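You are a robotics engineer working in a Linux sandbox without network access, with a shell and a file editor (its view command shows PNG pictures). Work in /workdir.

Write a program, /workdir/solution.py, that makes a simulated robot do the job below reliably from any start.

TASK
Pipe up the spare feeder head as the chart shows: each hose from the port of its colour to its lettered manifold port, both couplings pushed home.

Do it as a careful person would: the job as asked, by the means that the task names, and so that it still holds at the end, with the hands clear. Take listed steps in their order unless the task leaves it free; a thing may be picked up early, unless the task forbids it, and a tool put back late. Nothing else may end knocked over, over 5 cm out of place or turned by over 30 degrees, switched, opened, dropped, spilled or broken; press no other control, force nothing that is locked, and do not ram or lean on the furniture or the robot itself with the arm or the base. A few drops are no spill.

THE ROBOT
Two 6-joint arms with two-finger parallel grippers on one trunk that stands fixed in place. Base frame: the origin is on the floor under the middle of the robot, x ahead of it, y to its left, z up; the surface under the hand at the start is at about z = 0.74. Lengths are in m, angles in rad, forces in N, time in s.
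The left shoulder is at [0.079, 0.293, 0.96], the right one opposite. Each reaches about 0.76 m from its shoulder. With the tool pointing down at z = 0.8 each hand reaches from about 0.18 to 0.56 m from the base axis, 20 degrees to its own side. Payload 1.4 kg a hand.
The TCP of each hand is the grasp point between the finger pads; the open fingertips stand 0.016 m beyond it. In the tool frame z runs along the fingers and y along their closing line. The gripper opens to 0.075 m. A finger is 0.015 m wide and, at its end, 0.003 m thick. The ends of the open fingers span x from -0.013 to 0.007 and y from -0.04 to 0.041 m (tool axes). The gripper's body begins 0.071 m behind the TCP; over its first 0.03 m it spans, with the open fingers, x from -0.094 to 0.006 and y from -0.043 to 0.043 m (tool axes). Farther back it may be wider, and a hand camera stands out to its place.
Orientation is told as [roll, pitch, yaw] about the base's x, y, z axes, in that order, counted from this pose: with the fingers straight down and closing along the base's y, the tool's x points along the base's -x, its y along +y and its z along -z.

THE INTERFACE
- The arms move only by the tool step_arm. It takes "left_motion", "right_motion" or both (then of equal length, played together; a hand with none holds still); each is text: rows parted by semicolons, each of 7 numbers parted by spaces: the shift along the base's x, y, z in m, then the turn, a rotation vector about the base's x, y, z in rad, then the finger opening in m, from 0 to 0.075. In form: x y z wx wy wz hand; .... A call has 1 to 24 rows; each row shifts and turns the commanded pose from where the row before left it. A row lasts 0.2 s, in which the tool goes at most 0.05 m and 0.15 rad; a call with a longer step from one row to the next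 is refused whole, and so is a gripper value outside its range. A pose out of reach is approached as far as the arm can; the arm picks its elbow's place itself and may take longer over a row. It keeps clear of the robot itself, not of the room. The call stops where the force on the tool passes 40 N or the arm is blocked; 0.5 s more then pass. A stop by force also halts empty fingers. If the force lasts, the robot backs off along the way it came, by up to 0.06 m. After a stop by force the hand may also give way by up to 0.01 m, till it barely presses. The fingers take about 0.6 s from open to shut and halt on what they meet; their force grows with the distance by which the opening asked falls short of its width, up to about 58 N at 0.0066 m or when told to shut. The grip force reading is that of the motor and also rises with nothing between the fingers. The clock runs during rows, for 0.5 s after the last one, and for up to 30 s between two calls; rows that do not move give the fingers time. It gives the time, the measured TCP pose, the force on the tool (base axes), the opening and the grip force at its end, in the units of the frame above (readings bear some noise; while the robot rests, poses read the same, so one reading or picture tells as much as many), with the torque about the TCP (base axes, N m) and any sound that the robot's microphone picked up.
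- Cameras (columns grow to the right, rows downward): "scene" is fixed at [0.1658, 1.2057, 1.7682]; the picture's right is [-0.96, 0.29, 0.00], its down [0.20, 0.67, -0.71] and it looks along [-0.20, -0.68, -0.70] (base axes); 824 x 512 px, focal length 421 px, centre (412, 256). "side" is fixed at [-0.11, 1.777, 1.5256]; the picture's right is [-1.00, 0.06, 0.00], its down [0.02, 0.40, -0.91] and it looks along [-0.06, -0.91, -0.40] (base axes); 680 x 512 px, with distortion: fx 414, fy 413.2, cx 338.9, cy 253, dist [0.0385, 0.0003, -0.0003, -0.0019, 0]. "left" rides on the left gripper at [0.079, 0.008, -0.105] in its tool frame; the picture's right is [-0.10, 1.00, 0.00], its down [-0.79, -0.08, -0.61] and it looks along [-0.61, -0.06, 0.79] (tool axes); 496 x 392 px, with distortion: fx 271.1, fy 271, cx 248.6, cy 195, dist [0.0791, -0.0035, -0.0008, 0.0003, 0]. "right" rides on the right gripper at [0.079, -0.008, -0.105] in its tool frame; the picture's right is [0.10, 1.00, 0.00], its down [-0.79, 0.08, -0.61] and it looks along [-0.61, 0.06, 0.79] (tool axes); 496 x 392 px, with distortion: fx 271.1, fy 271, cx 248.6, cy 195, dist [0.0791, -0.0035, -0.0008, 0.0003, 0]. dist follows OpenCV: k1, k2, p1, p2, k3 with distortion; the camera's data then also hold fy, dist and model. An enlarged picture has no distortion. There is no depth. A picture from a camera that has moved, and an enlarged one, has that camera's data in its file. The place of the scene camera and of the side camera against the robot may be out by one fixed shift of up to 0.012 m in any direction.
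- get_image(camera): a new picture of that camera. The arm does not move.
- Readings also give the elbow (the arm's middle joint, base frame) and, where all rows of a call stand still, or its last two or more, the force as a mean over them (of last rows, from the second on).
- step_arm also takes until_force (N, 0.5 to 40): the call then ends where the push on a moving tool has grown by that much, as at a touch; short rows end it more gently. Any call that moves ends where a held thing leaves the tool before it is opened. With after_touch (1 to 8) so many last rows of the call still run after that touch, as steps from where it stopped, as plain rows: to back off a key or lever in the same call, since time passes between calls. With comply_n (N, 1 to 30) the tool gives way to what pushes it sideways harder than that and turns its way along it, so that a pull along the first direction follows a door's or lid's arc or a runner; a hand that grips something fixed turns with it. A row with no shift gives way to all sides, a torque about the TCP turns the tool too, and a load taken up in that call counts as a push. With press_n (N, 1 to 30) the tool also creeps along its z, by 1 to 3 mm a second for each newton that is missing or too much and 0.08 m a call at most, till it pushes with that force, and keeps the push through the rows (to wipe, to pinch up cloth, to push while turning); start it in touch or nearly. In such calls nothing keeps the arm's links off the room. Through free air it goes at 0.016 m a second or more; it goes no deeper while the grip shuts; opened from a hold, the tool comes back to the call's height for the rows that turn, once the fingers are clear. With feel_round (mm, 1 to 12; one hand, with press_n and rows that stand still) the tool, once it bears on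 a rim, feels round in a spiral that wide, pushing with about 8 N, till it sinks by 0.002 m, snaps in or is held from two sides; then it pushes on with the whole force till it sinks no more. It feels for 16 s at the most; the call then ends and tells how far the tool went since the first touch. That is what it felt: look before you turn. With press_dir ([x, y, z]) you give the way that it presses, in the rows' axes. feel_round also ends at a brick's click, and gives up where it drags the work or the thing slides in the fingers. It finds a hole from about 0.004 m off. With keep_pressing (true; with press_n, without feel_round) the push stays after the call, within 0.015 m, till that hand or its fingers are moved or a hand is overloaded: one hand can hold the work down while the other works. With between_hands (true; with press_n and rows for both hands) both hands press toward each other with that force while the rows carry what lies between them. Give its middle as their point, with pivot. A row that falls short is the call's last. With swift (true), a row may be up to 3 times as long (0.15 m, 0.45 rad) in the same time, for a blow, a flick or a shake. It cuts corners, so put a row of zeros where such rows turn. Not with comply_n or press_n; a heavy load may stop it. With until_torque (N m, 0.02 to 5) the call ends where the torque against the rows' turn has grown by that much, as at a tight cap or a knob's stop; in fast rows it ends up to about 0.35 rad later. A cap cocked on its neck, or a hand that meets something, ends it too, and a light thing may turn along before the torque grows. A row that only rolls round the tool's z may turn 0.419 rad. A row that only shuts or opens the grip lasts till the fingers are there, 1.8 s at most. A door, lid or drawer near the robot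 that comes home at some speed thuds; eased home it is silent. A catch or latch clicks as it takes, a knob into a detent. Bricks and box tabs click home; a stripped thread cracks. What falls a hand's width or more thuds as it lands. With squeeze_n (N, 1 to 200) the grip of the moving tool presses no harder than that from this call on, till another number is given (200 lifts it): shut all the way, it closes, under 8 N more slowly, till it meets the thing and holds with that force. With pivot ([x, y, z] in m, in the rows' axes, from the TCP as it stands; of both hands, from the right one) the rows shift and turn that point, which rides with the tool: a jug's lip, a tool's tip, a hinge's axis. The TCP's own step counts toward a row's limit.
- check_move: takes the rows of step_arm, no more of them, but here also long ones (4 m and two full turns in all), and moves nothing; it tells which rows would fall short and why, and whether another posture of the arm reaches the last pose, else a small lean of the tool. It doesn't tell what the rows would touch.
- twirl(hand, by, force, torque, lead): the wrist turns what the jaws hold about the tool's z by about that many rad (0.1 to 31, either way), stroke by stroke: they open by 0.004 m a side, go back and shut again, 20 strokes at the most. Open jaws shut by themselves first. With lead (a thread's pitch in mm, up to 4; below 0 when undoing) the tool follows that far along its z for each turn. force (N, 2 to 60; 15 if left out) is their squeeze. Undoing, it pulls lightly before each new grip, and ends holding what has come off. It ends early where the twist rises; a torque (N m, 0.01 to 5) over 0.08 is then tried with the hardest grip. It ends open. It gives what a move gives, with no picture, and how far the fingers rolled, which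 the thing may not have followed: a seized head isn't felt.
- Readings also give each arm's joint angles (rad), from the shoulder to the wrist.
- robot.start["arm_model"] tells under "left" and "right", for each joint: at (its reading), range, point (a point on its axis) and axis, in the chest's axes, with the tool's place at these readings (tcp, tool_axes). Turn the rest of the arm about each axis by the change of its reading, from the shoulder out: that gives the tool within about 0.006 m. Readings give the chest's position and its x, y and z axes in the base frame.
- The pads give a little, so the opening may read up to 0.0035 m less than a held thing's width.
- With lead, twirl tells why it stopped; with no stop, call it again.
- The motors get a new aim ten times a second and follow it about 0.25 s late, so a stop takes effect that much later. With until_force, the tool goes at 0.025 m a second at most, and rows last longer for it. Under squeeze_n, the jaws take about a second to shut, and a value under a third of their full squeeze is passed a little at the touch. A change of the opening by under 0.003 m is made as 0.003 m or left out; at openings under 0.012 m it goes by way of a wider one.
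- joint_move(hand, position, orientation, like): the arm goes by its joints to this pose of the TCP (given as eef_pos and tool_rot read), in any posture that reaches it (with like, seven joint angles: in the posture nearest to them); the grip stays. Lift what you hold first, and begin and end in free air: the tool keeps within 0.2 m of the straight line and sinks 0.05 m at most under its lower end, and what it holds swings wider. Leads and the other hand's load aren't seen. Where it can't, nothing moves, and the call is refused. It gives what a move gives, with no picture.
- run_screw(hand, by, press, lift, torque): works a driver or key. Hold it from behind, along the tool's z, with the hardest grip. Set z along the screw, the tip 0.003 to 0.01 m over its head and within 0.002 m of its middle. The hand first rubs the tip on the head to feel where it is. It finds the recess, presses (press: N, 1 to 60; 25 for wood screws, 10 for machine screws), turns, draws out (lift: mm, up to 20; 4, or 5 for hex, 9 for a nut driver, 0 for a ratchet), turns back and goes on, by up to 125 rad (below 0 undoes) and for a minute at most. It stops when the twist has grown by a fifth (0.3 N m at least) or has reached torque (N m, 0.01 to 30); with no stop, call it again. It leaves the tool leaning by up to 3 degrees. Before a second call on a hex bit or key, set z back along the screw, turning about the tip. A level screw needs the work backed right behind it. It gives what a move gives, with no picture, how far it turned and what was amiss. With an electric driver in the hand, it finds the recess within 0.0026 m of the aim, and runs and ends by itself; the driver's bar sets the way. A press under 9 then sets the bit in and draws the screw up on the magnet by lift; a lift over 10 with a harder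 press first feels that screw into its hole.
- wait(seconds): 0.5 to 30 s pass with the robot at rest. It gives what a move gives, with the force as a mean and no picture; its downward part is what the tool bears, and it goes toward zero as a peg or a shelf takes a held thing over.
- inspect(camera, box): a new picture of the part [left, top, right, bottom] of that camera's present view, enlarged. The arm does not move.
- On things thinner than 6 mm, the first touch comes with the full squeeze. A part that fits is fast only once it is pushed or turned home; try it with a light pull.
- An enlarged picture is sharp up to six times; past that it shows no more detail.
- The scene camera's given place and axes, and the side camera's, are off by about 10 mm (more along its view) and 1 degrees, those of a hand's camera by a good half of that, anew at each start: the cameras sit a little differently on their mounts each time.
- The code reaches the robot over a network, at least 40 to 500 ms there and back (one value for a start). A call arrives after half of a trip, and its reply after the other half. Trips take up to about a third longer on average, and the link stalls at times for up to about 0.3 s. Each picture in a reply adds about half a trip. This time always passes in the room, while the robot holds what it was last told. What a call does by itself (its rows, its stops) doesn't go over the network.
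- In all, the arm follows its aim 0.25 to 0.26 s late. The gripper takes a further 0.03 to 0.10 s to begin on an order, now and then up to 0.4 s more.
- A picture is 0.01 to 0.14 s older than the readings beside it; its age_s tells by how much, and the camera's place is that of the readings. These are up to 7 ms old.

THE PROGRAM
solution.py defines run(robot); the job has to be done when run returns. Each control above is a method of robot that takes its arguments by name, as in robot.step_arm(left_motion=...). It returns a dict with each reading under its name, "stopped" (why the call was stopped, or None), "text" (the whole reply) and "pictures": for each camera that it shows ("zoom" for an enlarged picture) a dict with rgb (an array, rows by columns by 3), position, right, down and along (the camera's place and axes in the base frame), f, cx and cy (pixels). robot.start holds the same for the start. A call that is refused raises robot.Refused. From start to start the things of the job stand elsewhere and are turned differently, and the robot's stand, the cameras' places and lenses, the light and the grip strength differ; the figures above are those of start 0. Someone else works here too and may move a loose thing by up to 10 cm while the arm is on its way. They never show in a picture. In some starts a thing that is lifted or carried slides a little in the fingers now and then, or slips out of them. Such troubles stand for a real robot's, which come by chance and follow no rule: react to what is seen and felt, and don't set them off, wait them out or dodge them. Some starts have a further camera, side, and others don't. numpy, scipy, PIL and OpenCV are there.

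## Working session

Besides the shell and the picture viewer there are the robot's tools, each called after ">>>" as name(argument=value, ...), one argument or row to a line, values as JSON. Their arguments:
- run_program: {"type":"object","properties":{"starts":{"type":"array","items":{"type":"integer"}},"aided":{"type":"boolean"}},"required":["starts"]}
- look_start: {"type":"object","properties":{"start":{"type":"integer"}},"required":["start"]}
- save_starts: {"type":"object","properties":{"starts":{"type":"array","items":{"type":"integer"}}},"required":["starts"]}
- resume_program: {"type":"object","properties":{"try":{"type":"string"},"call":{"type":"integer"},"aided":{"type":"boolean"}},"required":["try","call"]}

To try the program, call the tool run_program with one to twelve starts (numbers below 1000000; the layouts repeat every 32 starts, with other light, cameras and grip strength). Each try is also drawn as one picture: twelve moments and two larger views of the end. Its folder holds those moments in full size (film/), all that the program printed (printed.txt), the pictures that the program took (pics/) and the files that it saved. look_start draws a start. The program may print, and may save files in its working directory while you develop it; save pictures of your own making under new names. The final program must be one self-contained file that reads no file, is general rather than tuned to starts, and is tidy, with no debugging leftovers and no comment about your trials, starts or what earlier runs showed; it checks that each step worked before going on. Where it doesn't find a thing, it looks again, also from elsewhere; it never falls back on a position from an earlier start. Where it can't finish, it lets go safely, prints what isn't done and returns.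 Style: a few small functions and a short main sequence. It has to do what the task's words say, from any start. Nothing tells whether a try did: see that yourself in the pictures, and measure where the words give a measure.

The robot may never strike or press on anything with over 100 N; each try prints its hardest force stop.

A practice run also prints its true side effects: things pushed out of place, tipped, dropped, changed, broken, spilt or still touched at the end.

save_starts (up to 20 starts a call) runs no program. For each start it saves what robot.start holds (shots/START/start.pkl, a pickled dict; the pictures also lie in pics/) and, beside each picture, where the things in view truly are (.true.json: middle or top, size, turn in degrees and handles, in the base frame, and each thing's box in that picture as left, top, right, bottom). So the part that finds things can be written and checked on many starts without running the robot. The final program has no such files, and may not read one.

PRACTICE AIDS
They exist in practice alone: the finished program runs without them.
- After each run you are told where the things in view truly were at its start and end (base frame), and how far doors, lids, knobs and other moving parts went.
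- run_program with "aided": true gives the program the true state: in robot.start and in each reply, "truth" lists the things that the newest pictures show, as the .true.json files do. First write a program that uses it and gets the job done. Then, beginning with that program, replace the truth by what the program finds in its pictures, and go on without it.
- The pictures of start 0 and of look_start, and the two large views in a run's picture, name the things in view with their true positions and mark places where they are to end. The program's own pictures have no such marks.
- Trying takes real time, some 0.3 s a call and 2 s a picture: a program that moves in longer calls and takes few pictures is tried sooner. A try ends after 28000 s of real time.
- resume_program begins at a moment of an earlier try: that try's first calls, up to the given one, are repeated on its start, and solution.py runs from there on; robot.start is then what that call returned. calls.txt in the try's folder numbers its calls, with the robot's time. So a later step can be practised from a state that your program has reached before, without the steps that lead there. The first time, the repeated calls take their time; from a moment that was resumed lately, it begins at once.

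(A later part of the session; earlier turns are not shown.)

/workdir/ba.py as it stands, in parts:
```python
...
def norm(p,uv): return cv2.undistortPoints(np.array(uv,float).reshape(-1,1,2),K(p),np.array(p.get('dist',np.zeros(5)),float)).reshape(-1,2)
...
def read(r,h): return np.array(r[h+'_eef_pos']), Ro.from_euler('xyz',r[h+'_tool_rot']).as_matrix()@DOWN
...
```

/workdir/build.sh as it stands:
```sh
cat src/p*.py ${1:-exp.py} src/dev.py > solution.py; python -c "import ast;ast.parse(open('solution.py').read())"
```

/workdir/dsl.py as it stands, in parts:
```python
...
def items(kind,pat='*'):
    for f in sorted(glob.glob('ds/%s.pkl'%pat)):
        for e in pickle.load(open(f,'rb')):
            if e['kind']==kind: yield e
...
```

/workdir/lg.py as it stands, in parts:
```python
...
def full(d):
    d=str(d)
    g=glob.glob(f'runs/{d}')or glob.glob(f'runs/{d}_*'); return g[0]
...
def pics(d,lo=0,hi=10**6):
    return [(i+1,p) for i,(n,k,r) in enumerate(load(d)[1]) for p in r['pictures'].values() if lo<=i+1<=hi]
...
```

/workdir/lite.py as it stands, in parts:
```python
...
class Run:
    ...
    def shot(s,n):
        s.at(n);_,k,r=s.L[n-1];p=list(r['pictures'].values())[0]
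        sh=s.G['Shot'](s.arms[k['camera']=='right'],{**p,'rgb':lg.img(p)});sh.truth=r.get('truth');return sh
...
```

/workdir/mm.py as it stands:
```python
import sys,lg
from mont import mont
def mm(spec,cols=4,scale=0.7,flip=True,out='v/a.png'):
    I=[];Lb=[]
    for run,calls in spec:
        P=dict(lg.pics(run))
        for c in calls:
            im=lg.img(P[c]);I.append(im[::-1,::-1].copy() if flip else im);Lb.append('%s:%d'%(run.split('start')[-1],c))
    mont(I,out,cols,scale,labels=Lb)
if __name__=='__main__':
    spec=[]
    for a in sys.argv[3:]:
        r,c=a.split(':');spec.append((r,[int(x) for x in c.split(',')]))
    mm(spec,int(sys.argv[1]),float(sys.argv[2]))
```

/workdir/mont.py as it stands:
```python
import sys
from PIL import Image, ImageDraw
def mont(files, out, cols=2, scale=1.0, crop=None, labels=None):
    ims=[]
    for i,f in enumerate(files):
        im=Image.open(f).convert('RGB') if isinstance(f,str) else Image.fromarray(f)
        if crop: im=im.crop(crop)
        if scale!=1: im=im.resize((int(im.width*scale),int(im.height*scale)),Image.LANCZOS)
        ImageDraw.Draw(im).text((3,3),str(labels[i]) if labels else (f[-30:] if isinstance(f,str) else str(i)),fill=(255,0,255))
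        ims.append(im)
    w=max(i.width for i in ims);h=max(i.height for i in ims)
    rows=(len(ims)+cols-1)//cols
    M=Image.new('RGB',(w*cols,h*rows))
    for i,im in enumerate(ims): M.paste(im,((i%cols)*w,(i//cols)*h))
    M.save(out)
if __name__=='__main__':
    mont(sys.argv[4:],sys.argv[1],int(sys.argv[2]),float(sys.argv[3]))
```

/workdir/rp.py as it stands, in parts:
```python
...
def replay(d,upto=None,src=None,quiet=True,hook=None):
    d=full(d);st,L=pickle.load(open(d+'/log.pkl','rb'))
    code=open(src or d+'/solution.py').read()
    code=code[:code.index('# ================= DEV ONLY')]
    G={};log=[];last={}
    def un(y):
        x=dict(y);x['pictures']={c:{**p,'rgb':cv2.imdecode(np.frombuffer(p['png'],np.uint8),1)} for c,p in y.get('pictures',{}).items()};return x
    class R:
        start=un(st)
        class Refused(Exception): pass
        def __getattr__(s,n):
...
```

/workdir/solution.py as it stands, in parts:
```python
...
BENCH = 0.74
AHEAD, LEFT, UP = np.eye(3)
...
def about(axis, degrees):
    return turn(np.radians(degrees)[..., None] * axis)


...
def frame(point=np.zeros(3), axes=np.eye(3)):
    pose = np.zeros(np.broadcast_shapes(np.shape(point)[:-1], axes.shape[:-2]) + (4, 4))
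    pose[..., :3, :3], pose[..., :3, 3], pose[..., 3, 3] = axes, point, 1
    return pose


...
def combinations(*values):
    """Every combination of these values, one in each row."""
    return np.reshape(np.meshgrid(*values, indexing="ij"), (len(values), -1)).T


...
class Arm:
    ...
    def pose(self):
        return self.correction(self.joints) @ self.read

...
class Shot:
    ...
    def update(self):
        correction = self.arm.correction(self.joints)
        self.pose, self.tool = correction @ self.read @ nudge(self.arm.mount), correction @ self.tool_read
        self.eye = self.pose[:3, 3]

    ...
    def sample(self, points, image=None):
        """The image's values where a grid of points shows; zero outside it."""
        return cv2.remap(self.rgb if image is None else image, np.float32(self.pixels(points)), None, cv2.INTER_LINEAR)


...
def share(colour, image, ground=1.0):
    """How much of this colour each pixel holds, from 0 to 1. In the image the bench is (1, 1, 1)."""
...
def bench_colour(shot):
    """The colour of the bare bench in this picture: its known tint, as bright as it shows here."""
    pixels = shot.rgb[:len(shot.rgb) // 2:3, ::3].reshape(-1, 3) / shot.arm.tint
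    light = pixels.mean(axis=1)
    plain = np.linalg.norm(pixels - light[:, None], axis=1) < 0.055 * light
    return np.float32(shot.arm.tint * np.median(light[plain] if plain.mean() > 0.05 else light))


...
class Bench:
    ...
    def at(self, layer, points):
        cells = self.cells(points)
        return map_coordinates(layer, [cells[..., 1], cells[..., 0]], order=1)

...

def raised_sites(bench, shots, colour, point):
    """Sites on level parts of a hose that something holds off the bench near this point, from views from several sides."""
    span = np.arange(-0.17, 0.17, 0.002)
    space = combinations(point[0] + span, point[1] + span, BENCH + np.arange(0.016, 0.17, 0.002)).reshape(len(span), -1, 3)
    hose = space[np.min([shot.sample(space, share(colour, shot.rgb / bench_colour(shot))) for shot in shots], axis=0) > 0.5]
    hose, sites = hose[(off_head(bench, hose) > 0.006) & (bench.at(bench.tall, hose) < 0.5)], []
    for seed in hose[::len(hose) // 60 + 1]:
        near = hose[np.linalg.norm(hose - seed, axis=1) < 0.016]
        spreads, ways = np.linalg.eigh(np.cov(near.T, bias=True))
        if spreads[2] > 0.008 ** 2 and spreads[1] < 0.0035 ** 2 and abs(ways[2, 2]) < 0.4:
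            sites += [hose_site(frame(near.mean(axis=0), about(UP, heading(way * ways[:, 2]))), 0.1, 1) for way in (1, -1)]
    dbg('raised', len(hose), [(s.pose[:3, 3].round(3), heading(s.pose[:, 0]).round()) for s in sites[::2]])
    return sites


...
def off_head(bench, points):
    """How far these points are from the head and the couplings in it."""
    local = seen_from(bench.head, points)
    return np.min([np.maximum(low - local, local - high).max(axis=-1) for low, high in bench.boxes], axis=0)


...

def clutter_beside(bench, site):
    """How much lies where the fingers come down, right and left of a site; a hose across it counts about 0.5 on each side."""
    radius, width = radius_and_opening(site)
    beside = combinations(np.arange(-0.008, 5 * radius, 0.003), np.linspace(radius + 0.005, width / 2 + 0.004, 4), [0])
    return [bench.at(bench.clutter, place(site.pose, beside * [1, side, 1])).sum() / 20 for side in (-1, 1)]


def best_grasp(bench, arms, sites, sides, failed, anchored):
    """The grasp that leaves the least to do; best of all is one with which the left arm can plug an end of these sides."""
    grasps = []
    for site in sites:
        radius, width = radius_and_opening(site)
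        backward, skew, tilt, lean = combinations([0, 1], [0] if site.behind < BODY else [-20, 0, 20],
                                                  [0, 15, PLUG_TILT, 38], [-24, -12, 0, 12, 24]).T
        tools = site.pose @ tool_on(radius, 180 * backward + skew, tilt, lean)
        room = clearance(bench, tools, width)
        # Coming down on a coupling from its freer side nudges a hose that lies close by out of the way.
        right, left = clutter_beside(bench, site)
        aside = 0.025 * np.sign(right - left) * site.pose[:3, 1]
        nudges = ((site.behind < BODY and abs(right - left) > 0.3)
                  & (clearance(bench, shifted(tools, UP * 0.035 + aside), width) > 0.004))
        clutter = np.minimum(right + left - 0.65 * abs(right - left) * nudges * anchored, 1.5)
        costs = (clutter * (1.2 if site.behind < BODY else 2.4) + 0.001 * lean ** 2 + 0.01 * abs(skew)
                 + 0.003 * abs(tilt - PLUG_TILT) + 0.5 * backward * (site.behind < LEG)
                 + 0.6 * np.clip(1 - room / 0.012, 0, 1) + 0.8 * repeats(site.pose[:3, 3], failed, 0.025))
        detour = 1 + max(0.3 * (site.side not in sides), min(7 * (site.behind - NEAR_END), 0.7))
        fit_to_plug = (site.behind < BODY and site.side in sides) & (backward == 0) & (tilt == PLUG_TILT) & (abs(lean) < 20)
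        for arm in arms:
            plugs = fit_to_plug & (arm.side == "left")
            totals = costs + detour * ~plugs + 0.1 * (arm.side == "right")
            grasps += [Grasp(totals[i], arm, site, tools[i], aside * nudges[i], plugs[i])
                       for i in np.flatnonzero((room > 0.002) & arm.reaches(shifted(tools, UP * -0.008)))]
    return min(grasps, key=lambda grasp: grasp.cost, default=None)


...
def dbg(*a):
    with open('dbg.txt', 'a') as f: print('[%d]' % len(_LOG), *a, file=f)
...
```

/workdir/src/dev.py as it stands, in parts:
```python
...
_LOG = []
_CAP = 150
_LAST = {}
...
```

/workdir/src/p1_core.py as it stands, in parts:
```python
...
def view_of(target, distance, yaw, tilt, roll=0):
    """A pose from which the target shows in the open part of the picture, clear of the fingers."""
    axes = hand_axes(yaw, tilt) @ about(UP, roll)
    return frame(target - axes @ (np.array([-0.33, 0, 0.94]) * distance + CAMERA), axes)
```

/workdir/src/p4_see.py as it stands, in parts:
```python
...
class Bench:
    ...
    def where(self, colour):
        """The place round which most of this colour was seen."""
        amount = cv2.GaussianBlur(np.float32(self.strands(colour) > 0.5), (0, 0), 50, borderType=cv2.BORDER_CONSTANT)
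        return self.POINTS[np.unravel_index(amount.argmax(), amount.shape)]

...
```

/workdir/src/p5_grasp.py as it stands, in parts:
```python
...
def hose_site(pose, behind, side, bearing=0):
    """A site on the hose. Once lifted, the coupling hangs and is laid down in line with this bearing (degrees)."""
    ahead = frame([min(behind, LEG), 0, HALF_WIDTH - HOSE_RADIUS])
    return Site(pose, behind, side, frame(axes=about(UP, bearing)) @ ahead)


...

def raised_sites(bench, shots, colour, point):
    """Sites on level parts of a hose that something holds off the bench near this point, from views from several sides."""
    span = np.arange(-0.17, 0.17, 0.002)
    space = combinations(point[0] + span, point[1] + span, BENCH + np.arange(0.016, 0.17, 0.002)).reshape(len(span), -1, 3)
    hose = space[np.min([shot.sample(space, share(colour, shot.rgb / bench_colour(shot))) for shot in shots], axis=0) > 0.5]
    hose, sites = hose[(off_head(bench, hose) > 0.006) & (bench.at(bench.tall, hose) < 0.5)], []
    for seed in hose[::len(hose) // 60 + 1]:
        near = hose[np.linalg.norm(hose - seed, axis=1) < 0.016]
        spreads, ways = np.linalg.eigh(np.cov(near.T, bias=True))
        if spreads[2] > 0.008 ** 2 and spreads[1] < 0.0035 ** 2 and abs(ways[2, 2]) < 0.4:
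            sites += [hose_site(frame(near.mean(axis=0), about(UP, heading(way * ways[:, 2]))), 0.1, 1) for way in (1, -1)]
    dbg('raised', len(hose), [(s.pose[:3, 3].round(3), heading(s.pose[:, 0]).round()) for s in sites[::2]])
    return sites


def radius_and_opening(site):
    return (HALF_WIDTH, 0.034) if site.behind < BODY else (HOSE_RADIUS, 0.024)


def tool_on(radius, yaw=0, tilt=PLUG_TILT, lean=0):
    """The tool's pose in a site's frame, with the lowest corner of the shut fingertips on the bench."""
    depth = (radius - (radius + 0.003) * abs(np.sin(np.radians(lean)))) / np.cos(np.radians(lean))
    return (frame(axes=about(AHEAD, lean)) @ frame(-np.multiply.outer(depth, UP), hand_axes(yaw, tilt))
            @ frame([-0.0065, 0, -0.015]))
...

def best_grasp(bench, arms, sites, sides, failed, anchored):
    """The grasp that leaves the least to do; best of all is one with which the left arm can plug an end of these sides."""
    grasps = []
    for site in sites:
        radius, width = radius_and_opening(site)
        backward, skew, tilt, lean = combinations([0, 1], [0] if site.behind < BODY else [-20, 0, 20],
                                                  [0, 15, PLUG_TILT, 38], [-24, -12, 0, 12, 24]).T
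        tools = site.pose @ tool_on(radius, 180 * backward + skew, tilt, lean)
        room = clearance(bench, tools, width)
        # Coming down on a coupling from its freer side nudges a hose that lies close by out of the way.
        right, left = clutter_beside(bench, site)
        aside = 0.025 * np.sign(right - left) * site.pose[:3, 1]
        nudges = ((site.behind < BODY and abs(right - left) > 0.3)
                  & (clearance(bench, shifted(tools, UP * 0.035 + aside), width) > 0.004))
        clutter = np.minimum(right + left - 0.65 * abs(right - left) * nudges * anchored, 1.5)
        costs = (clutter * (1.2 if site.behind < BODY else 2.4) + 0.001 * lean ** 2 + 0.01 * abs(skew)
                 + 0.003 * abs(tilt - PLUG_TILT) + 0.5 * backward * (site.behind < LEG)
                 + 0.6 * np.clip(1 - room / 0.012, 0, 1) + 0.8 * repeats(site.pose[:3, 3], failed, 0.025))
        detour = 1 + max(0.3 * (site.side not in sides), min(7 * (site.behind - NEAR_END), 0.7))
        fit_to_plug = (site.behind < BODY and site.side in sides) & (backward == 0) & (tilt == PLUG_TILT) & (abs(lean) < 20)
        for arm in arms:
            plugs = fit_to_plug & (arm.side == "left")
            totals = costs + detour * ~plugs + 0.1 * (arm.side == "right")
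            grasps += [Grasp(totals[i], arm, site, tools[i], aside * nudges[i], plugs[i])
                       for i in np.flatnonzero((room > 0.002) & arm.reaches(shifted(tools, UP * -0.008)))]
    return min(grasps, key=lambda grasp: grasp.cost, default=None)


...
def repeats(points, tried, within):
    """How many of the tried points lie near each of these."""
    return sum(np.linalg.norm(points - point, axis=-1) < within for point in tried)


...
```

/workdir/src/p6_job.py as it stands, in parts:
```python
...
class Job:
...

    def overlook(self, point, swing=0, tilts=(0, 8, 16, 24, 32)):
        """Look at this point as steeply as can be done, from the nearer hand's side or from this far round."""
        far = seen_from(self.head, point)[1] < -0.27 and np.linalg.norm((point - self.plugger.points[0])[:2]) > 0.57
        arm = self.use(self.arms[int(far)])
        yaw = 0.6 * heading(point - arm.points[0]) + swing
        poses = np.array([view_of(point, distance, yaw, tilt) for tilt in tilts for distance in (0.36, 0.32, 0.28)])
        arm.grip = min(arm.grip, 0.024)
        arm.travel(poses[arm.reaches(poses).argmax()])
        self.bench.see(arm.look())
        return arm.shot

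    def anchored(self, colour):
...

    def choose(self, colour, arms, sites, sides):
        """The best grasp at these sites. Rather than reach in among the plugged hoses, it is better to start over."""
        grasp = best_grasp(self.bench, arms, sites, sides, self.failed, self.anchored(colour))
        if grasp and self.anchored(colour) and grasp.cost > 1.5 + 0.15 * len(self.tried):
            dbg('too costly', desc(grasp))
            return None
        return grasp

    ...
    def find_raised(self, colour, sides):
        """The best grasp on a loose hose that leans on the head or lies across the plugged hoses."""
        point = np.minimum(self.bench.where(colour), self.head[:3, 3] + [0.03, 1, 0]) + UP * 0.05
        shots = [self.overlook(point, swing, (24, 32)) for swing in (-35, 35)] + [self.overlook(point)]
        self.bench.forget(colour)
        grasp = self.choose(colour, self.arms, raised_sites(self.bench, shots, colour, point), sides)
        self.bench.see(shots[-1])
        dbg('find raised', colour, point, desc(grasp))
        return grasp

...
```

>>> resume_program(
  try="036_start63",
  call=63,
)

```text
start 63: the program ran to its end; ended at 359 s after 87 calls; force stops 0; side effects: none; picture: runs/038_start63/film.png
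truly, at the start (base frame, m): green hose middle [0.55, 0.588, 0.744]; green coupling middle [0.678, 0.609, 0.748], turned -99.0 degrees; green coupling middle [0.668, 0.55, 0.748], turned -99.0 degrees; red hose middle [0.529, 0.322, 0.813]; red coupling middle [0.596, 0.38, 0.749], turned -73.0 degrees; red coupling middle [0.614, 0.323, 0.748], turned -73.0 degrees; blue hose middle [0.645, 0.24, 0.744]; blue coupling middle [0.66, 0.111, 0.748], turned 174.0 degrees; blue coupling middle [0.601, 0.122, 0.748], turned 174.0 degrees; yellow hose middle [0.541, -0.102, 0.749]; yellow coupling middle [0.612, 0.008, 0.748], turned -53.0 degrees; yellow coupling middle [0.648, -0.04, 0.748], turned -53.0 degrees; white hose middle [0.555, -0.184, 0.744]; white coupling middle [0.679, -0.213, 0.748], turned -117.0 degrees; white coupling middle [0.652, -0.267, 0.748], turned -117.0 degrees; jogger pad middle [0.323, 0.685, 0.751], turned 0.0 degrees
truly, at the end (base frame, m): green hose middle [0.55, 0.588, 0.744]; green coupling middle [0.678, 0.609, 0.748], turned -99.0 degrees; green coupling middle [0.668, 0.55, 0.748], turned -99.0 degrees; red hose middle [0.529, 0.325, 0.809]; red coupling middle [0.603, 0.383, 0.749], turned -74.0 degrees; red coupling middle [0.617, 0.324, 0.749], turned -72.0 degrees; blue hose middle [0.645, 0.24, 0.744]; blue coupling middle [0.66, 0.111, 0.748], turned 174.0 degrees; blue coupling middle [0.601, 0.122, 0.748], turned 174.0 degrees; yellow hose middle [0.578, -0.119, 0.745]; yellow coupling middle [0.607, 0.009, 0.749], turned -33.0 degrees; yellow coupling middle [0.656, -0.024, 0.749], turned -32.0 degrees; white hose middle [0.343, 0.497, 0.747]; white coupling middle [0.455, 0.455, 0.748], turned -123.0 degrees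; white coupling middle [0.458, 0.456, 0.767], turned -99.0 degrees; thumb nut middle [0.388, 0.646, 0.748], turned -90.0 degrees
        ^^^^^^^^^^^^^^^^^^^^^^^^^^^^^
RuntimeError: dev cap
```

```bash
cd /workdir && awk -F'[][]' '$2>=63' runs/038_start63/dbg.txt | grep -v "push\|cand\|landings\|aside\|args differ" | cut -c1-600 | head -30; python mm.py 3 1.0 038_start63:65,67,69
```

```text
[63] close None
[69] raised 1525 []
[69] find raised red [0.522 0.325 0.796] None
[71] find red [-1, 1] left [0.62  0.301 0.746] None 
[73] find red [-1, 1] left [0.652  0.1691 0.7399] None 
[75] find red [-1, 1] left [0.6351 0.5093 0.7399] None 
[77] find red [-1, 1] left [0.3828 0.2516 0.7399] None 
[79] find red [-1, 1] left [0.4553 0.5309 0.7399] None 
[81] find red [-1, 1] left [0.3806 0.0116 0.7399] None 
[84] find red [-1, 1] right [ 0.6286 -0.2007  0.7399] None 
[86] find red [-1, 1] right [ 0.4286 -0.1989  0.7399] None 
[88] find white [-1, 1] right [ 0.5705 -0.1925  0.746 ] R c1.10 s0.025 [ 0.656 -0.264] h-29 z[0.5 0. ] side+1  
[90] near 1.3 0.72 [-4.  2. -0.]
[90] close R c1.10 s0.025 [ 0.652 -0.262] h-29 z[0.5 0. ] side+1 
[93] down [-0.1 -1.1 -0.6 -0.2 -0.  -0.2] [-1.6  0.5  1.2] True
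[95] picked 0.016 
[95] spot [-0.08 -0.17 -0.03] -1.0 0.38
[99] set down True 0.016 None 
[104] find white [-1, 1] left [0.3705 0.0017 0.7479] L c0.00 s0.025 [0.379 0.005] h-7 z[0.5 0. ] side-1 PLUG 
[106] near 1.23 0.67 [ 2. -3.  0.]
[106] close L c0.00 s0.025 [0.381 0.002] h-7 z[0.5 0. ] side-1 PLUG
[109] down [ 0.5 -1.   1.4 -0.1 -0.1 -0.1] [-1.   1.2  2.7] True
[111] picked 0.016 
[111] spread 0.75 [0.4016 0.1302]
[117] sight fit 0.63 hold [ 0.2  0.   0.2  0.6 -0.6  0.3]
[117] ring 0.91 [ 0.3 -0.  -0.1]
[119] at [-4.3  0.2  1.5] 
[132] eased [ 0.4 -0.7  0.5] in 10.2
[136] find white [-1, 1] left [0.4016 0.0902 0.7479] None 
[138] find white [-1, 1] left [0.3806 0.0116 0.7399] None 
```

View /workdir/v/a.png

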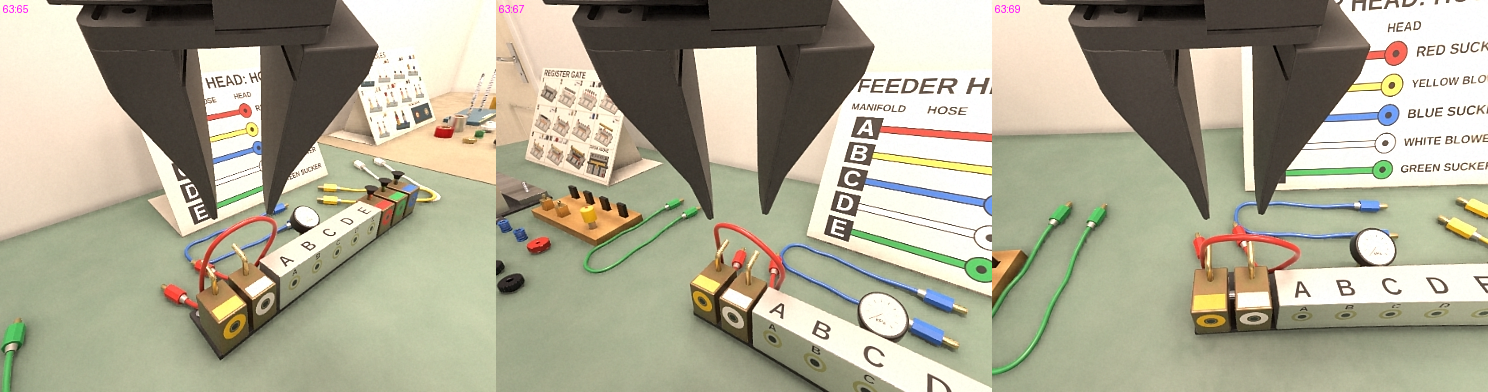

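```bash
cd /workdir && cat > t61.py <<'E'
import rp,numpy as np,sys,pickle,cv2
from mont import mont
def hook(G,keep,log):
    old=G['raised_sites']
    def f(bench,shots,colour,point):
        globals().update({k:v for k,v in G.items() if not k.startswith('_')})
        span = np.arange(-0.17, 0.17, 0.002)
        space = combinations(point[0] + span, point[1] + span, BENCH + np.arange(0.016, 0.17, 0.002)).reshape(len(span), -1, 3)
        hose = space[np.min([shot.sample(space, share(colour, shot.rgb / bench_colour(shot))) for shot in shots], axis=0) > 0.5]
        hose=hose[(off_head(bench, hose) > 0.006) & (bench.at(bench.tall, hose) < 0.5)]
        I=[]
        for a,b in ((1,0),(1,2),(0,2)):
            im=np.full((400,400,3),255,np.uint8);c=point
            for p in hose: cv2.circle(im,(int(200-(p[a]-c[a])*1300),int(200-(p[b]-c[b])*1300)),1,(255,0,0),-1)
            I.append(im)
        for s in shots: I.append(cv2.resize(np.uint8(np.repeat(share(colour, s.rgb / bench_colour(s))[...,None],3,2)*255)[::-1,::-1],(400,400)))
        mont(I,'v/a.png',3,1)
        for seed in hose[::len(hose) // 60 + 1]:
            near = hose[np.linalg.norm(hose - seed, axis=1) < 0.016]
            spreads, ways = np.linalg.eigh(np.cov(near.T, bias=True))
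            if abs(ways[2,2])<0.6: print(near.mean(0).round(3),len(near),(np.sqrt(abs(spreads))*1000).round(1),ways[:,2].round(2))
        return old(bench,shots,colour,point)
    G['raised_sites']=f
rp.replay(sys.argv[1],upto=int(sys.argv[2]),hook=hook,src='solution.py')
E
python t61.py 038_start63 70
```

```text
[0.486 0.315 0.901] 2 [0.  0.  7.3] [0.82 0.55 0.14]
[0.511 0.319 0.889] 117 [0.9 4.6 6.4] [ 0.43  0.83 -0.37]
[0.513 0.318 0.889] 150 [1.  4.8 6.9] [ 0.37  0.88 -0.29]
[0.511 0.31  0.888] 146 [1.  4.8 7.7] [0.06 0.98 0.2 ]
[0.514 0.289 0.878] 127 [1.2 3.  8.3] [-0.24  0.76  0.6 ]
[0.513 0.315 0.888] 189 [1.  5.8 7.7] [ 0.32  0.94 -0.14]
[0.514 0.316 0.887] 210 [1.  6.  8.1] [ 0.5   0.79 -0.35]
[0.514 0.314 0.886] 189 [1.  5.7 8.3] [ 0.48  0.84 -0.26]
[0.514 0.293 0.881] 125 [1.1 3.5 8.3] [ 0.18 -0.85 -0.5 ]
[0.521 0.33  0.88 ] 150 [0.8 4.7 8.1] [-0.52 -0.64  0.56]
[0.519 0.321 0.883] 221 [1.  5.9 8.5] [-0.67 -0.49  0.56]
[0.523 0.331 0.878] 171 [0.8 5.6 8.1] [ 0.47  0.68 -0.56]
[0.527 0.338 0.874] 137 [0.8 4.9 8.5] [ 0.35  0.75 -0.56]
[0.528 0.334 0.873] 171 [0.9 6.4 8.3] [ 0.06 -0.98  0.2 ]
[0.54  0.361 0.844] 59 [1.2 2.4 5.6] [-0.62 -0.51  0.6 ]
[0.541 0.362 0.843] 46 [1.2 2.1 4.6] [-0.67 -0.65  0.35]
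[0.599 0.374 0.759] 94 [1.7 2.3 5.5] [-0.95 -0.26  0.15]
[0.6   0.374 0.759] 105 [1.8 2.3 5.9] [-0.96 -0.26  0.14]
[0.601 0.374 0.759] 114 [1.8 2.2 6.4] [-0.96 -0.25  0.13]
[0.601 0.374 0.759] 119 [1.8 2.2 6.5] [-0.96 -0.25  0.15]
[0.602 0.374 0.759] 123 [1.8 2.1 6.7] [-0.96 -0.24  0.17]
[0.603 0.375 0.758] 122 [1.8 2.1 6.6] [-0.96 -0.22  0.14]
[0.624 0.321 0.761] 197 [2.7 3.9 5.1] [-0.77 -0.25  0.59]
```

View /workdir/v/a.png

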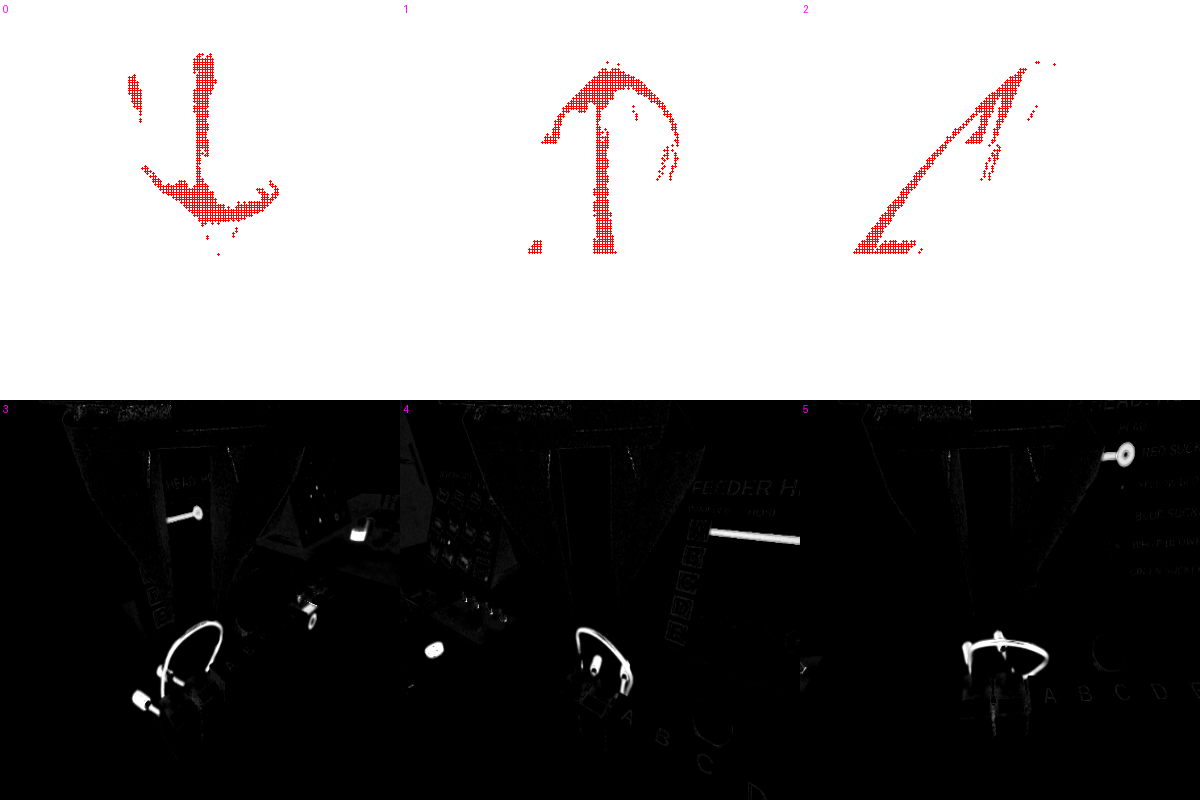

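```bash
cd /workdir && python - <<'E'
p='src/p5_grasp.py';s=open(p).read()
old=s[s.index('def raised_sites'):s.index('def radius_and_opening')]
new='''def raised_sites(bench, shots, colour, point):
    """Sites on level parts of a hose that is held off the bench near this point, where it shows in all these pictures."""
    layers = [cv2.GaussianBlur(share(colour, shot.rgb / bench_colour(shot)), (0, 0), 1.5) for shot in shots]

    def shows(points):
        return np.min([shot.sample(points, layer) for shot, layer in zip(shots, layers)], axis=0)

    span = np.arange(-0.17, 0.17, 0.002)
    space = combinations(point[0] + span, point[1] + span, BENCH + np.arange(0.022, 0.17, 0.002)).reshape(len(span), -1, 3)
    seeds = space[shows(space) > 0.6]
    seeds = seeds[(off_head(bench, seeds) > 0.006) & (bench.at(bench.tall, seeds) < 0.5)]
    yaws, slopes = combinations(np.arange(0, 180, 10), [-20, 0, 20]).T
    lines = np.linspace(-0.018, 0.018, 7)[:, None, None] * (about(UP, yaws) @ about(LEFT, slopes) @ AHEAD)
    scored = [(shows(seed + lines).mean(axis=0), seed) for seed in seeds[::len(seeds) // 1500 + 1]]
    sites = []
    for scores, seed in sorted(scored, key=lambda entry: -entry[0].max()):
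        if scores.max() > 0.6 and not repeats(seed, [site.pose[:3, 3] for site in sites], 0.025):
            sites += [hose_site(frame(seed, about(UP, yaws[scores.argmax()] + way)), 0.1, 1) for way in (0, 180)]
            dbg('raised', len(seeds), seed, yaws[scores.argmax()], slopes[scores.argmax()], scores.max().round(2))
    return sites


'''
s=s.replace(old,new);open(p,'w').write(s)
E
sh build.sh; python - <<'E'
import rp
G,S,K,L=rp.replay('038_start63',upto=70,src='solution.py',quiet=True,hook=lambda G,k,log:G.update(dbg=lambda *a:print(len(log),*a) if 'raised' in a[0] else 0))
E
```

```text
69 raised 594 [0.512 0.305 0.886] 100 -20 0.65
69 raised 594 [0.526 0.333 0.876] 80 20 0.64
69 find raised red [0.522 0.325 0.796] 
```

```bash
cd /workdir && python - <<'E'
p='src/p6_job.py';s=open(p).read()
s=s.replace('''    def overlook(self, point, swing=0, tilts=(0, 8, 16, 24, 32)):
        """Look at this point as steeply as can be done, from the nearer hand's side or from this far round."""
''','''    def overlook(self, point, swing=0, tilt=0):
        """Look at this point, from this far round to the side, with the hand at this tilt or the least that can be had."""
''')
s=s.replace('''view_of(point, distance, yaw, tilt) for tilt in tilts for distance in (0.36, 0.32, 0.28)])''','''view_of(point, distance, yaw, tilt + more) for more in range(0, 33, 8) for distance in (0.36, 0.32, 0.28)])''')
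s=s.replace('''        point = np.minimum(self.bench.where(colour), self.head[:3, 3] + [0.03, 1, 0]) + UP * 0.05
        shots = [self.overlook(point, swing, (24, 32)) for swing in (-35, 35)] + [self.overlook(point)]
''','''        x, y, _ = self.bench.where(colour)
        point = np.array([min(x, self.head[0, 3] + 0.03), y, BENCH + 0.06])
        shots = [self.overlook(point, swing, tilt) for swing, tilt in ((-40, 16), (0, 32), (40, 16), (0, 0))]
''')
open(p,'w').write(s)
p='src/p5_grasp.py';s=open(p).read()
s=s.replace('shows(space) > 0.6','shows(space) > 0.5').replace('scores.max() > 0.6 and','scores.max() > 0.5 and')
open(p,'w').write(s)
E
sed -i 's/_CAP = 150/_CAP = 105/' src/dev.py; sh build.sh
```

```text
(no output)
```

>>> resume_program(
  try="036_start63",
  call=63,
)

```text
start 63: the program ran to its end; ended at 253 s after 42 calls; force stops 0; side effects: none; picture: runs/039_start63/film.png
truly, at the start (base frame, m): green hose middle [0.55, 0.588, 0.744]; green coupling middle [0.678, 0.609, 0.748], turned -99.0 degrees; green coupling middle [0.668, 0.55, 0.748], turned -99.0 degrees; red hose middle [0.529, 0.322, 0.813]; red coupling middle [0.596, 0.38, 0.749], turned -73.0 degrees; red coupling middle [0.614, 0.323, 0.748], turned -73.0 degrees; blue hose middle [0.645, 0.24, 0.744]; blue coupling middle [0.66, 0.111, 0.748], turned 174.0 degrees; blue coupling middle [0.601, 0.122, 0.748], turned 174.0 degrees; yellow hose middle [0.541, -0.102, 0.749]; yellow coupling middle [0.612, 0.008, 0.748], turned -53.0 degrees; yellow coupling middle [0.648, -0.04, 0.748], turned -53.0 degrees; white hose middle [0.555, -0.184, 0.744]; white coupling middle [0.679, -0.213, 0.748], turned -117.0 degrees; white coupling middle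 [0.652, -0.267, 0.748], turned -117.0 degrees; jogger pad middle [0.323, 0.685, 0.751], turned 0.0 degrees
truly, at the end (base frame, m): green hose middle [0.55, 0.588, 0.744]; green coupling middle [0.678, 0.609, 0.748], turned -99.0 degrees; green coupling middle [0.668, 0.55, 0.748], turned -99.0 degrees; red hose middle [0.303, 0.47, 0.771]; red coupling middle [0.385, 0.417, 0.749], turned -162.0 degrees; red coupling middle [0.37, 0.393, 0.749], turned -169.0 degrees; blue hose middle [0.645, 0.24, 0.744]; blue coupling middle [0.66, 0.111, 0.748], turned 174.0 degrees; blue coupling middle [0.601, 0.122, 0.748], turned 174.0 degrees; yellow hose middle [0.541, -0.102, 0.749]; yellow coupling middle [0.612, 0.008, 0.748], turned -53.0 degrees; yellow coupling middle [0.648, -0.04, 0.748], turned -53.0 degrees; white hose middle [0.555, -0.184, 0.744]; white coupling middle [0.679, -0.213, 0.748], turned -117.0 degrees; white coupling middle [0.652, -0.267, 0.748], turned -117.0 degrees; jogger pad middle [0.323, 0.685, 0.751], turned 0.0 degrees
        ^^^^^^^^^^^^^^^^^^^^^^^^^^^^^
RuntimeError: dev cap
```

```bash
cd /workdir && awk -F'[][]' '$2>=63' runs/039_start63/dbg.txt | grep -v "push\|cand\|landings\|aside\|args differ" | cut -c1-200 | head -40; python -c "
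import lg;P=[i for i,p in lg.pics('039_start63',64,200)];print(P)
import mm;mm.mm([('039_start63',P[:12])],4,0.8)"
```

```text
[63] close None
[71] raised 655 [0.516 0.313 0.884] 80 0 0.65
[71] raised 655 [0.614 0.319 0.762] 20 20 0.63
[71] raised 655 [0.602 0.375 0.762] 10 20 0.51
[71] raised 655 [0.522 0.337 0.878] 80 20 0.51
[71] find raised red [0.522 0.325 0.8  ] L c1.14 s0.100 [0.516 0.313] h80 z[0.5 0. ] side+1 
[71] close L c1.14 s0.100 [0.516 0.313] h80 z[0.5 0. ] side+1 
[74] down [  0.4   0.8 -10.6   0.1   0.4  -0. ] [-0.2 -0.1 -0.7] False
[76] picked 0.0044 
[76] spot [-0.08  0.16 -0.03] -16.0 0.07
[80] set down True 0.0044 None 
[84] find red [-1, 1] left [0.3749 0.342  0.7479] L c1.51 s0.108 [0.355 0.383] h-16 z[0.5 0. ] side-1  
[86] close L c1.20 s0.108 [0.356 0.386] h-21 z[0.5 0. ] side-1 
[89] down [-0.4 -0.   0.7 -0.1 -0.2 -0.2] [0.1 0.5 1.7] True
[91] picked 0.0047 
[91] spot [-0.05  0.28 -0.03] -16.0 0.07
[95] set down True 0.0047 None 
[99] find red [-1, 1] left [0.406  0.4617 0.7479] L c1.38 s0.126 [0.323 0.476] h-7 z[0.5 0. ] side-1  
[101] close None
[103] find red [-1, 1] left [0.344 0.466 0.746] L c1.58 s0.162 [0.292 0.486] h-15 z[0.5 0. ] side-1  
[105] close L c2.46 s0.162 [0.289 0.476] h-30 z[0.5 0. ] side-1 
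[105] Traceback (most recent call last):
    return self.play(rows[:-1] + [rows[-1] * part for part in (0.55, 0.27, 0.12, 0.06, 0)], **options)
[105] real 181 cpu 21
[65, 67, 69, 71, 84, 86, 99, 101, 103, 105]
```

View /workdir/v/a.png

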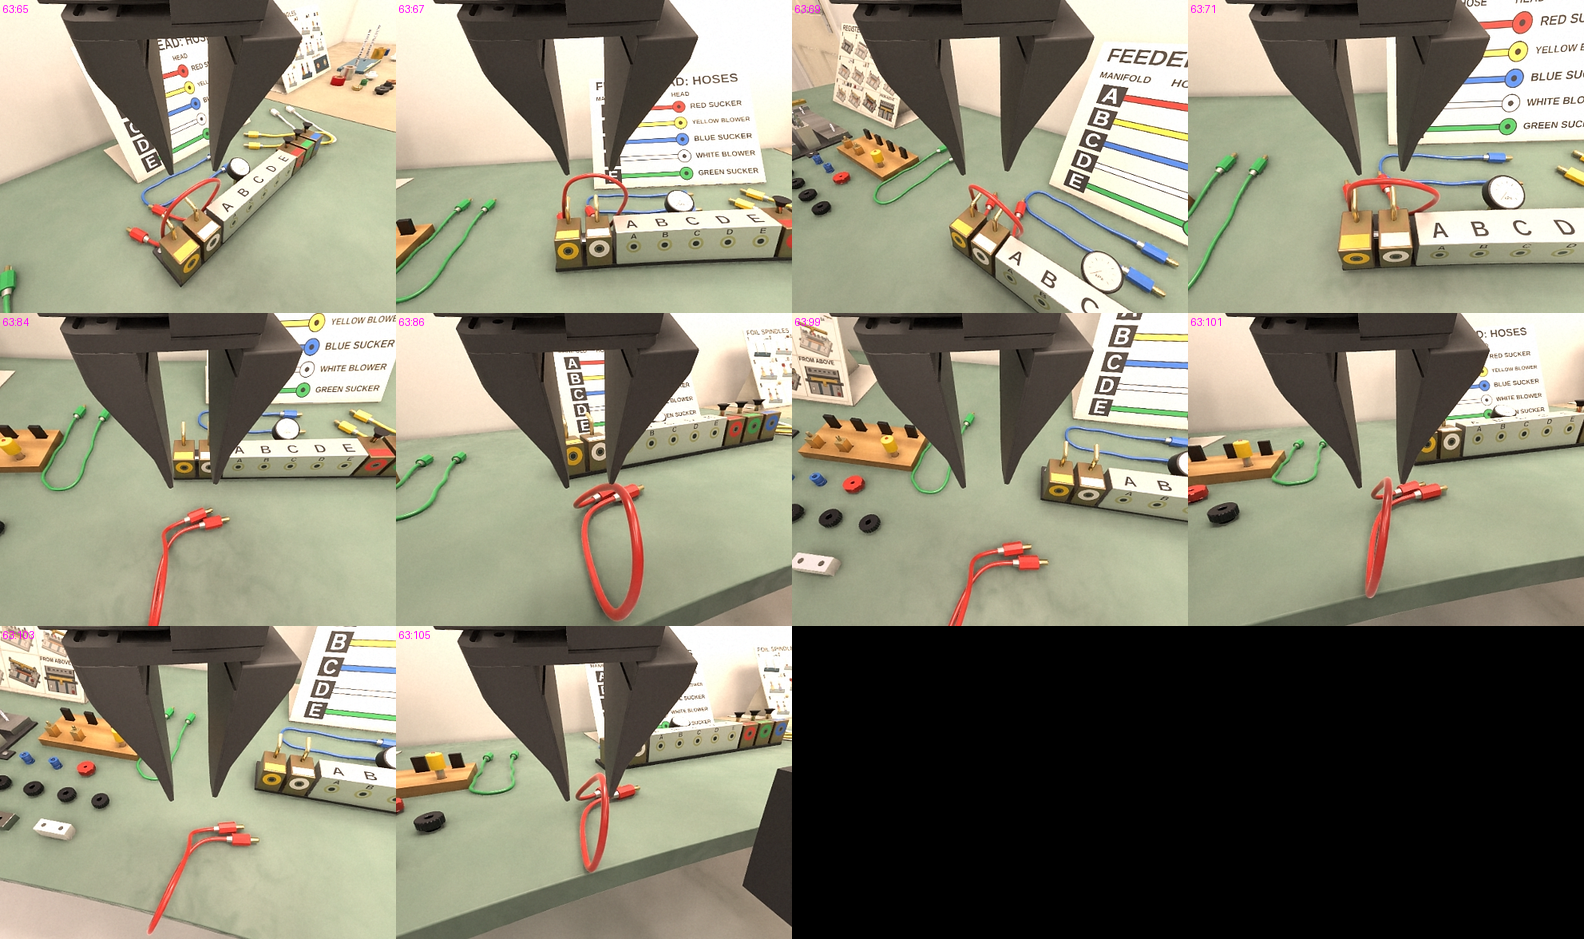

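```bash
cd /workdir && grep "^\[\(84\|99\|103\)\]" runs/039_start63/dbg.txt | cut -c1-150; cat > t62.py <<'E'
import rp,numpy as np,sys
def hook(G,keep,log):
    old=G['best_grasp']
    def f(bench,arms,sites,sides,failed,anchored):
        if len(log) in calls:
            print('call',len(log),sides)
            for s in sites:
                g=old(bench,arms,[s],sides,failed,anchored)
                print('  %.3f'%s.behind,s.side,s.pose[:2,3].round(3),G['heading'](s.pose[:,0]).round(),np.round(G['clutter_beside'](bench,s),2),None if g is None else (g.arm.side,round(g.cost,2),bool(g.plugs)))
        return old(bench,arms,sites,sides,failed,anchored)
    G['best_grasp']=f
calls=[int(c) for c in sys.argv[2:]]
rp.replay(sys.argv[1],upto=max(calls)+1,hook=hook,src='solution.py')
E
python t62.py 039_start63 84 99
```

```text
[84] cand red [0.2709 0.3918] 173.0 0.85 0.46 [21, 1]
[84] cand red [0.4057 0.2953] -74.0 0.93 0.76 [26, 1]
[84] cand red [0.42   0.3209] -68.0 0.92 0.74 [26, 1]
[84] cand red [0.4063 0.2949] -73.0 0.93 0.76 [26, 1]
[84] cand red [0.2916 0.3894] 174.0 0.79 0.59 [17, 2]
[84] cand red [0.4207 0.3215] -66.0 0.9 0.74 [26, 1]
[84] cand red [0.4057 0.2953] -74.0 0.93 0.76 [26, 1]
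[84] find red [-1, 1] left [0.3749 0.342  0.7479] L c1.51 s0.108 [0.355 0.383] h-16 z[0.5 0. ] side-1  
[99] cand red [0.303  0.4791] 170.0 1.07 0.53 [13, 1]
[99] cand red [0.3869 0.3802] -80.0 1.12 0.8 [19, 1]
[99] cand red [0.3865 0.3804] -80.0 1.15 0.8 [19, 1]
[99] cand red [0.4042 0.4046] -70.0 1.12 0.79 [19, 1]
[99] cand red [0.4613 0.6972] -148.0 0.86 0.63 [1, 1]
[99] cand red [0.4599 0.7048] -147.0 0.85 0.59 [1, 1]
[99] cand red [0.4611 0.6974] -149.0 0.85 0.63 [1, 1]
[99] cand red [0.4589 0.7104] -173.0 0.85 0.62 [1, 1]
[99] cand red [0.297  0.4801] 170.0 1.0 0.59 [14, 1]
[99] cand red [0.3865 0.3804] -80.0 1.17 0.8 [19, 1]
[99] find red [-1, 1] left [0.406  0.4617 0.7479] L c1.38 s0.126 [0.323 0.476] h-7 z[0.5 0. ] side-1  
[103] cand red [0.4039 0.405 ] -74.0 0.78 0.76 [30, 1]
[103] cand red [0.4579 0.7072] 179.0 0.85 0.67 [1, 1]
[103] cand red [0.4689 0.6979] -125.0 0.86 0.62 [1, 1]
[103] cand red [0.4684 0.6978] -126.0 0.86 0.62 [1, 1]
[103] cand red [0.4688 0.6978] -125.0 0.85 0.62 [1, 1]
[103] cand red [0.3862 0.3808] -81.0 0.92 0.77 [29, 1]
[103] cand red [0.3868 0.3811] -80.0 0.92 0.77 [29, 1]
[103] cand red [0.3867 0.381 ] -80.0 0.9 0.78 [29, 1]
[103] cand red [0.4038 0.4044] -74.0 0.76 0.75 [30, 1]
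[103] find red [-1, 1] left [0.344 0.466 0.746] L c1.58 s0.162 [0.292 0.486] h-15 z[0.5 0. ] side-1  
call 84 [-1, 1]
  0.025 -1 [0.398 0.322] -73.0 [0.  1.7] ('left', np.float64(1.8), True)
  0.054 -1 [0.392 0.347] -72.0 [0.   1.64] ('left', np.float64(4.6), False)
  0.072 -1 [0.385 0.363] -53.0 [0.   1.07] ('left', np.float64(3.58), False)
  0.090 -1 [0.371 0.375] -33.0 [0.   0.85] ('left', np.float64(3.11), False)
  0.108 -1 [0.355 0.383] -16.0 [0.   0.13] ('left', np.float64(1.51), False)
  0.126 -1 [0.337 0.386] -10.0 [0.09 0.  ] ('left', np.float64(1.53), False)
  0.144 -1 [0.319 0.388] -6.0 [0.39 0.  ] ('left', np.float64(2.38), False)
  0.162 -1 [0.301 0.39 ] -7.0 [0.37 0.  ] ('left', np.float64(2.5), False)
  0.025 -1 [0.409 0.347] -68.0 [2.69 0.02] ('left', np.float64(1.8), True)
  0.054 -1 [0.399 0.371] -66.0 [1.37 0.  ] ('left', np.float64(4.29), False)
  0.072 -1 [0.39  0.386] -32.0 [0.6 0. ] ('left', np.float64(2.44), False)
  0.090 -1 [0.372 0.386] 11.0 [0.78 0.  ] ('left', np.float64(2.95), False)
  0.108 -1 [0.355 0.383] 8.0 [0.22 0.05] ('left', np.float64(1.83), False)
  0.126 -1 [0.337 0.381] 0.0 [0.   0.43] ('left', np.float64(2.35), False)
  0.144 -1 [0.319 0.382] -3.0 [0.   0.79] ('left', np.float64(3.35), False)
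  0.162 -1 [0.301 0.383] -7.0 [0.   1.02] ('left', np.float64(4.07), False)
call 99 [-1, 1]
  0.025 -1 [0.382 0.408] -80.0 [0.   1.67] ('left', np.float64(1.8), True)
  0.054 -1 [0.376 0.433] -74.0 [0.   1.17] ('left', np.float64(3.8), False)
  0.072 -1 [0.369 0.45 ] -56.0 [0.   0.46] ('left', np.float64(2.1), False)
  0.090 -1 [0.356 0.463] -38.0 [0.   0.83] ('left', np.float64(3.06), False)
  0.108 -1 [0.341 0.472] -22.0 [0.   0.15] ('left', np.float64(1.56), False)
  0.126 -1 [0.323 0.476] -7.0 [0.   0.02] ('left', np.float64(1.38), False)
  0.025 -1 [0.395 0.431] -70.0 [2.88 0.  ] ('left', np.float64(1.8), True)
  0.054 -1 [0.386 0.455] -67.0 [0.82 0.  ] ('left', np.float64(2.97), False)
  0.072 -1 [0.377 0.471] -38.0 [0.36 0.  ] ('left', np.float64(1.87), False)
  0.090 -1 [0.36  0.474] 2.0 [0.73 0.  ] ('left', np.float64(2.81), False)
  0.108 -1 [0.342 0.472] 3.0 [0.36 0.  ] ('left', np.float64(2.06), False)
  0.126 -1 [0.324 0.472] -2.0 [0.   0.34] ('left', np.float64(2.13), False)
```

```bash
cd /workdir && python - <<'E'
p='src/p5_grasp.py';s=open(p).read()
s=s.replace('''def best_grasp(bench, arms, sites, sides, failed, anchored):
    """The grasp that leaves the least to do; best of all is one with which the left arm can plug an end of these sides."""
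''','''def best_grasp(bench, arms, sites, sides, failed, eager):
    """The grasp that leaves the least to do; best of all is one with which the left arm can plug an end of these sides.

    If eager, nudging something aside is preferred to laying the hose elsewhere first.
    """
''').replace('* nudges * anchored','* nudges * eager')
open(p,'w').write(s)
p='src/p6_job.py';s=open(p).read()
s=s.replace('self.failed, self.anchored(colour))','self.failed, self.anchored(colour) or bool(self.tried))')
open(p,'w').write(s)
E
head -3 runs/039_start63/calls.txt; sed -n 82,86p runs/039_start63/calls.txt; wc -l runs/039_start63/calls.txt; printf "039_start63 84\n036_start64 223\n" > replay.txt; sed -i 's/_CAP = 105/_CAP = 175/' src/dev.py; sh build.sh
```

```text
1 3.1 s step_arm
2 7.2 s step_arm
3 7.4 s inspect
82 196.1 s step_arm
83 199.7 s step_arm
84 200.0 s get_image
85 204.5 s step_arm
86 204.8 s get_image
105 runs/039_start63/calls.txt
```

>>> resume_program(
  try="039_start63",
  call=84,
)

```text
start 63: the program ran to its end; ended at 200 s after 0 calls; force stops 0; side effects: none; picture: runs/040_start63/film.png
truly, at the start (base frame, m): green hose middle [0.55, 0.588, 0.744]; green coupling middle [0.678, 0.609, 0.748], turned -99.0 degrees; green coupling middle [0.668, 0.55, 0.748], turned -99.0 degrees; red hose middle [0.529, 0.322, 0.813]; red coupling middle [0.596, 0.38, 0.749], turned -73.0 degrees; red coupling middle [0.614, 0.323, 0.748], turned -73.0 degrees; blue hose middle [0.645, 0.24, 0.744]; blue coupling middle [0.66, 0.111, 0.748], turned 174.0 degrees; blue coupling middle [0.601, 0.122, 0.748], turned 174.0 degrees; yellow hose middle [0.541, -0.102, 0.749]; yellow coupling middle [0.612, 0.008, 0.748], turned -53.0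 degrees; yellow coupling middle [0.648, -0.04, 0.748], turned -53.0 degrees; white hose middle [0.555, -0.184, 0.744]; white coupling middle [0.679, -0.213, 0.748], turned -117.0 degrees; white coupling middle [0.652, -0.267, 0.748], turned -117.0 degrees; jogger pad middle [0.323, 0.685, 0.751], turned 0.0 degrees
truly, at the end (base frame, m): green hose middle [0.55, 0.588, 0.744]; green coupling middle [0.678, 0.609, 0.748], turned -99.0 degrees; green coupling middle [0.668, 0.55, 0.748], turned -99.0 degrees; red hose middle [0.317, 0.378, 0.771]; red coupling middle [0.402, 0.333, 0.749], turned -157.0 degrees; red coupling middle [0.389, 0.308, 0.749], turned -167.0 degrees; blue hose middle [0.645, 0.24, 0.744]; blue coupling middle [0.66, 0.111, 0.748], turned 174.0 degrees; blue coupling middle [0.601, 0.122, 0.748], turned 174.0 degrees; yellow hose middle [0.541, -0.102, 0.749]; yellow coupling middle [0.612, 0.008, 0.748], turned -53.0 degrees; yellow coupling middle [0.648, -0.04, 0.748], turned -53.0 degrees; white hose middle [0.555, -0.184, 0.744]; white coupling middle [0.679, -0.213, 0.748], turned -117.0 degrees; white coupling middle [0.652, -0.267, 0.748], turned -117.0 degrees; end cone middle [0.483, -0.605, 0.751], turned -90.0 degrees

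RuntimeError: replay diverged at 65: step_arm vs get_image
```

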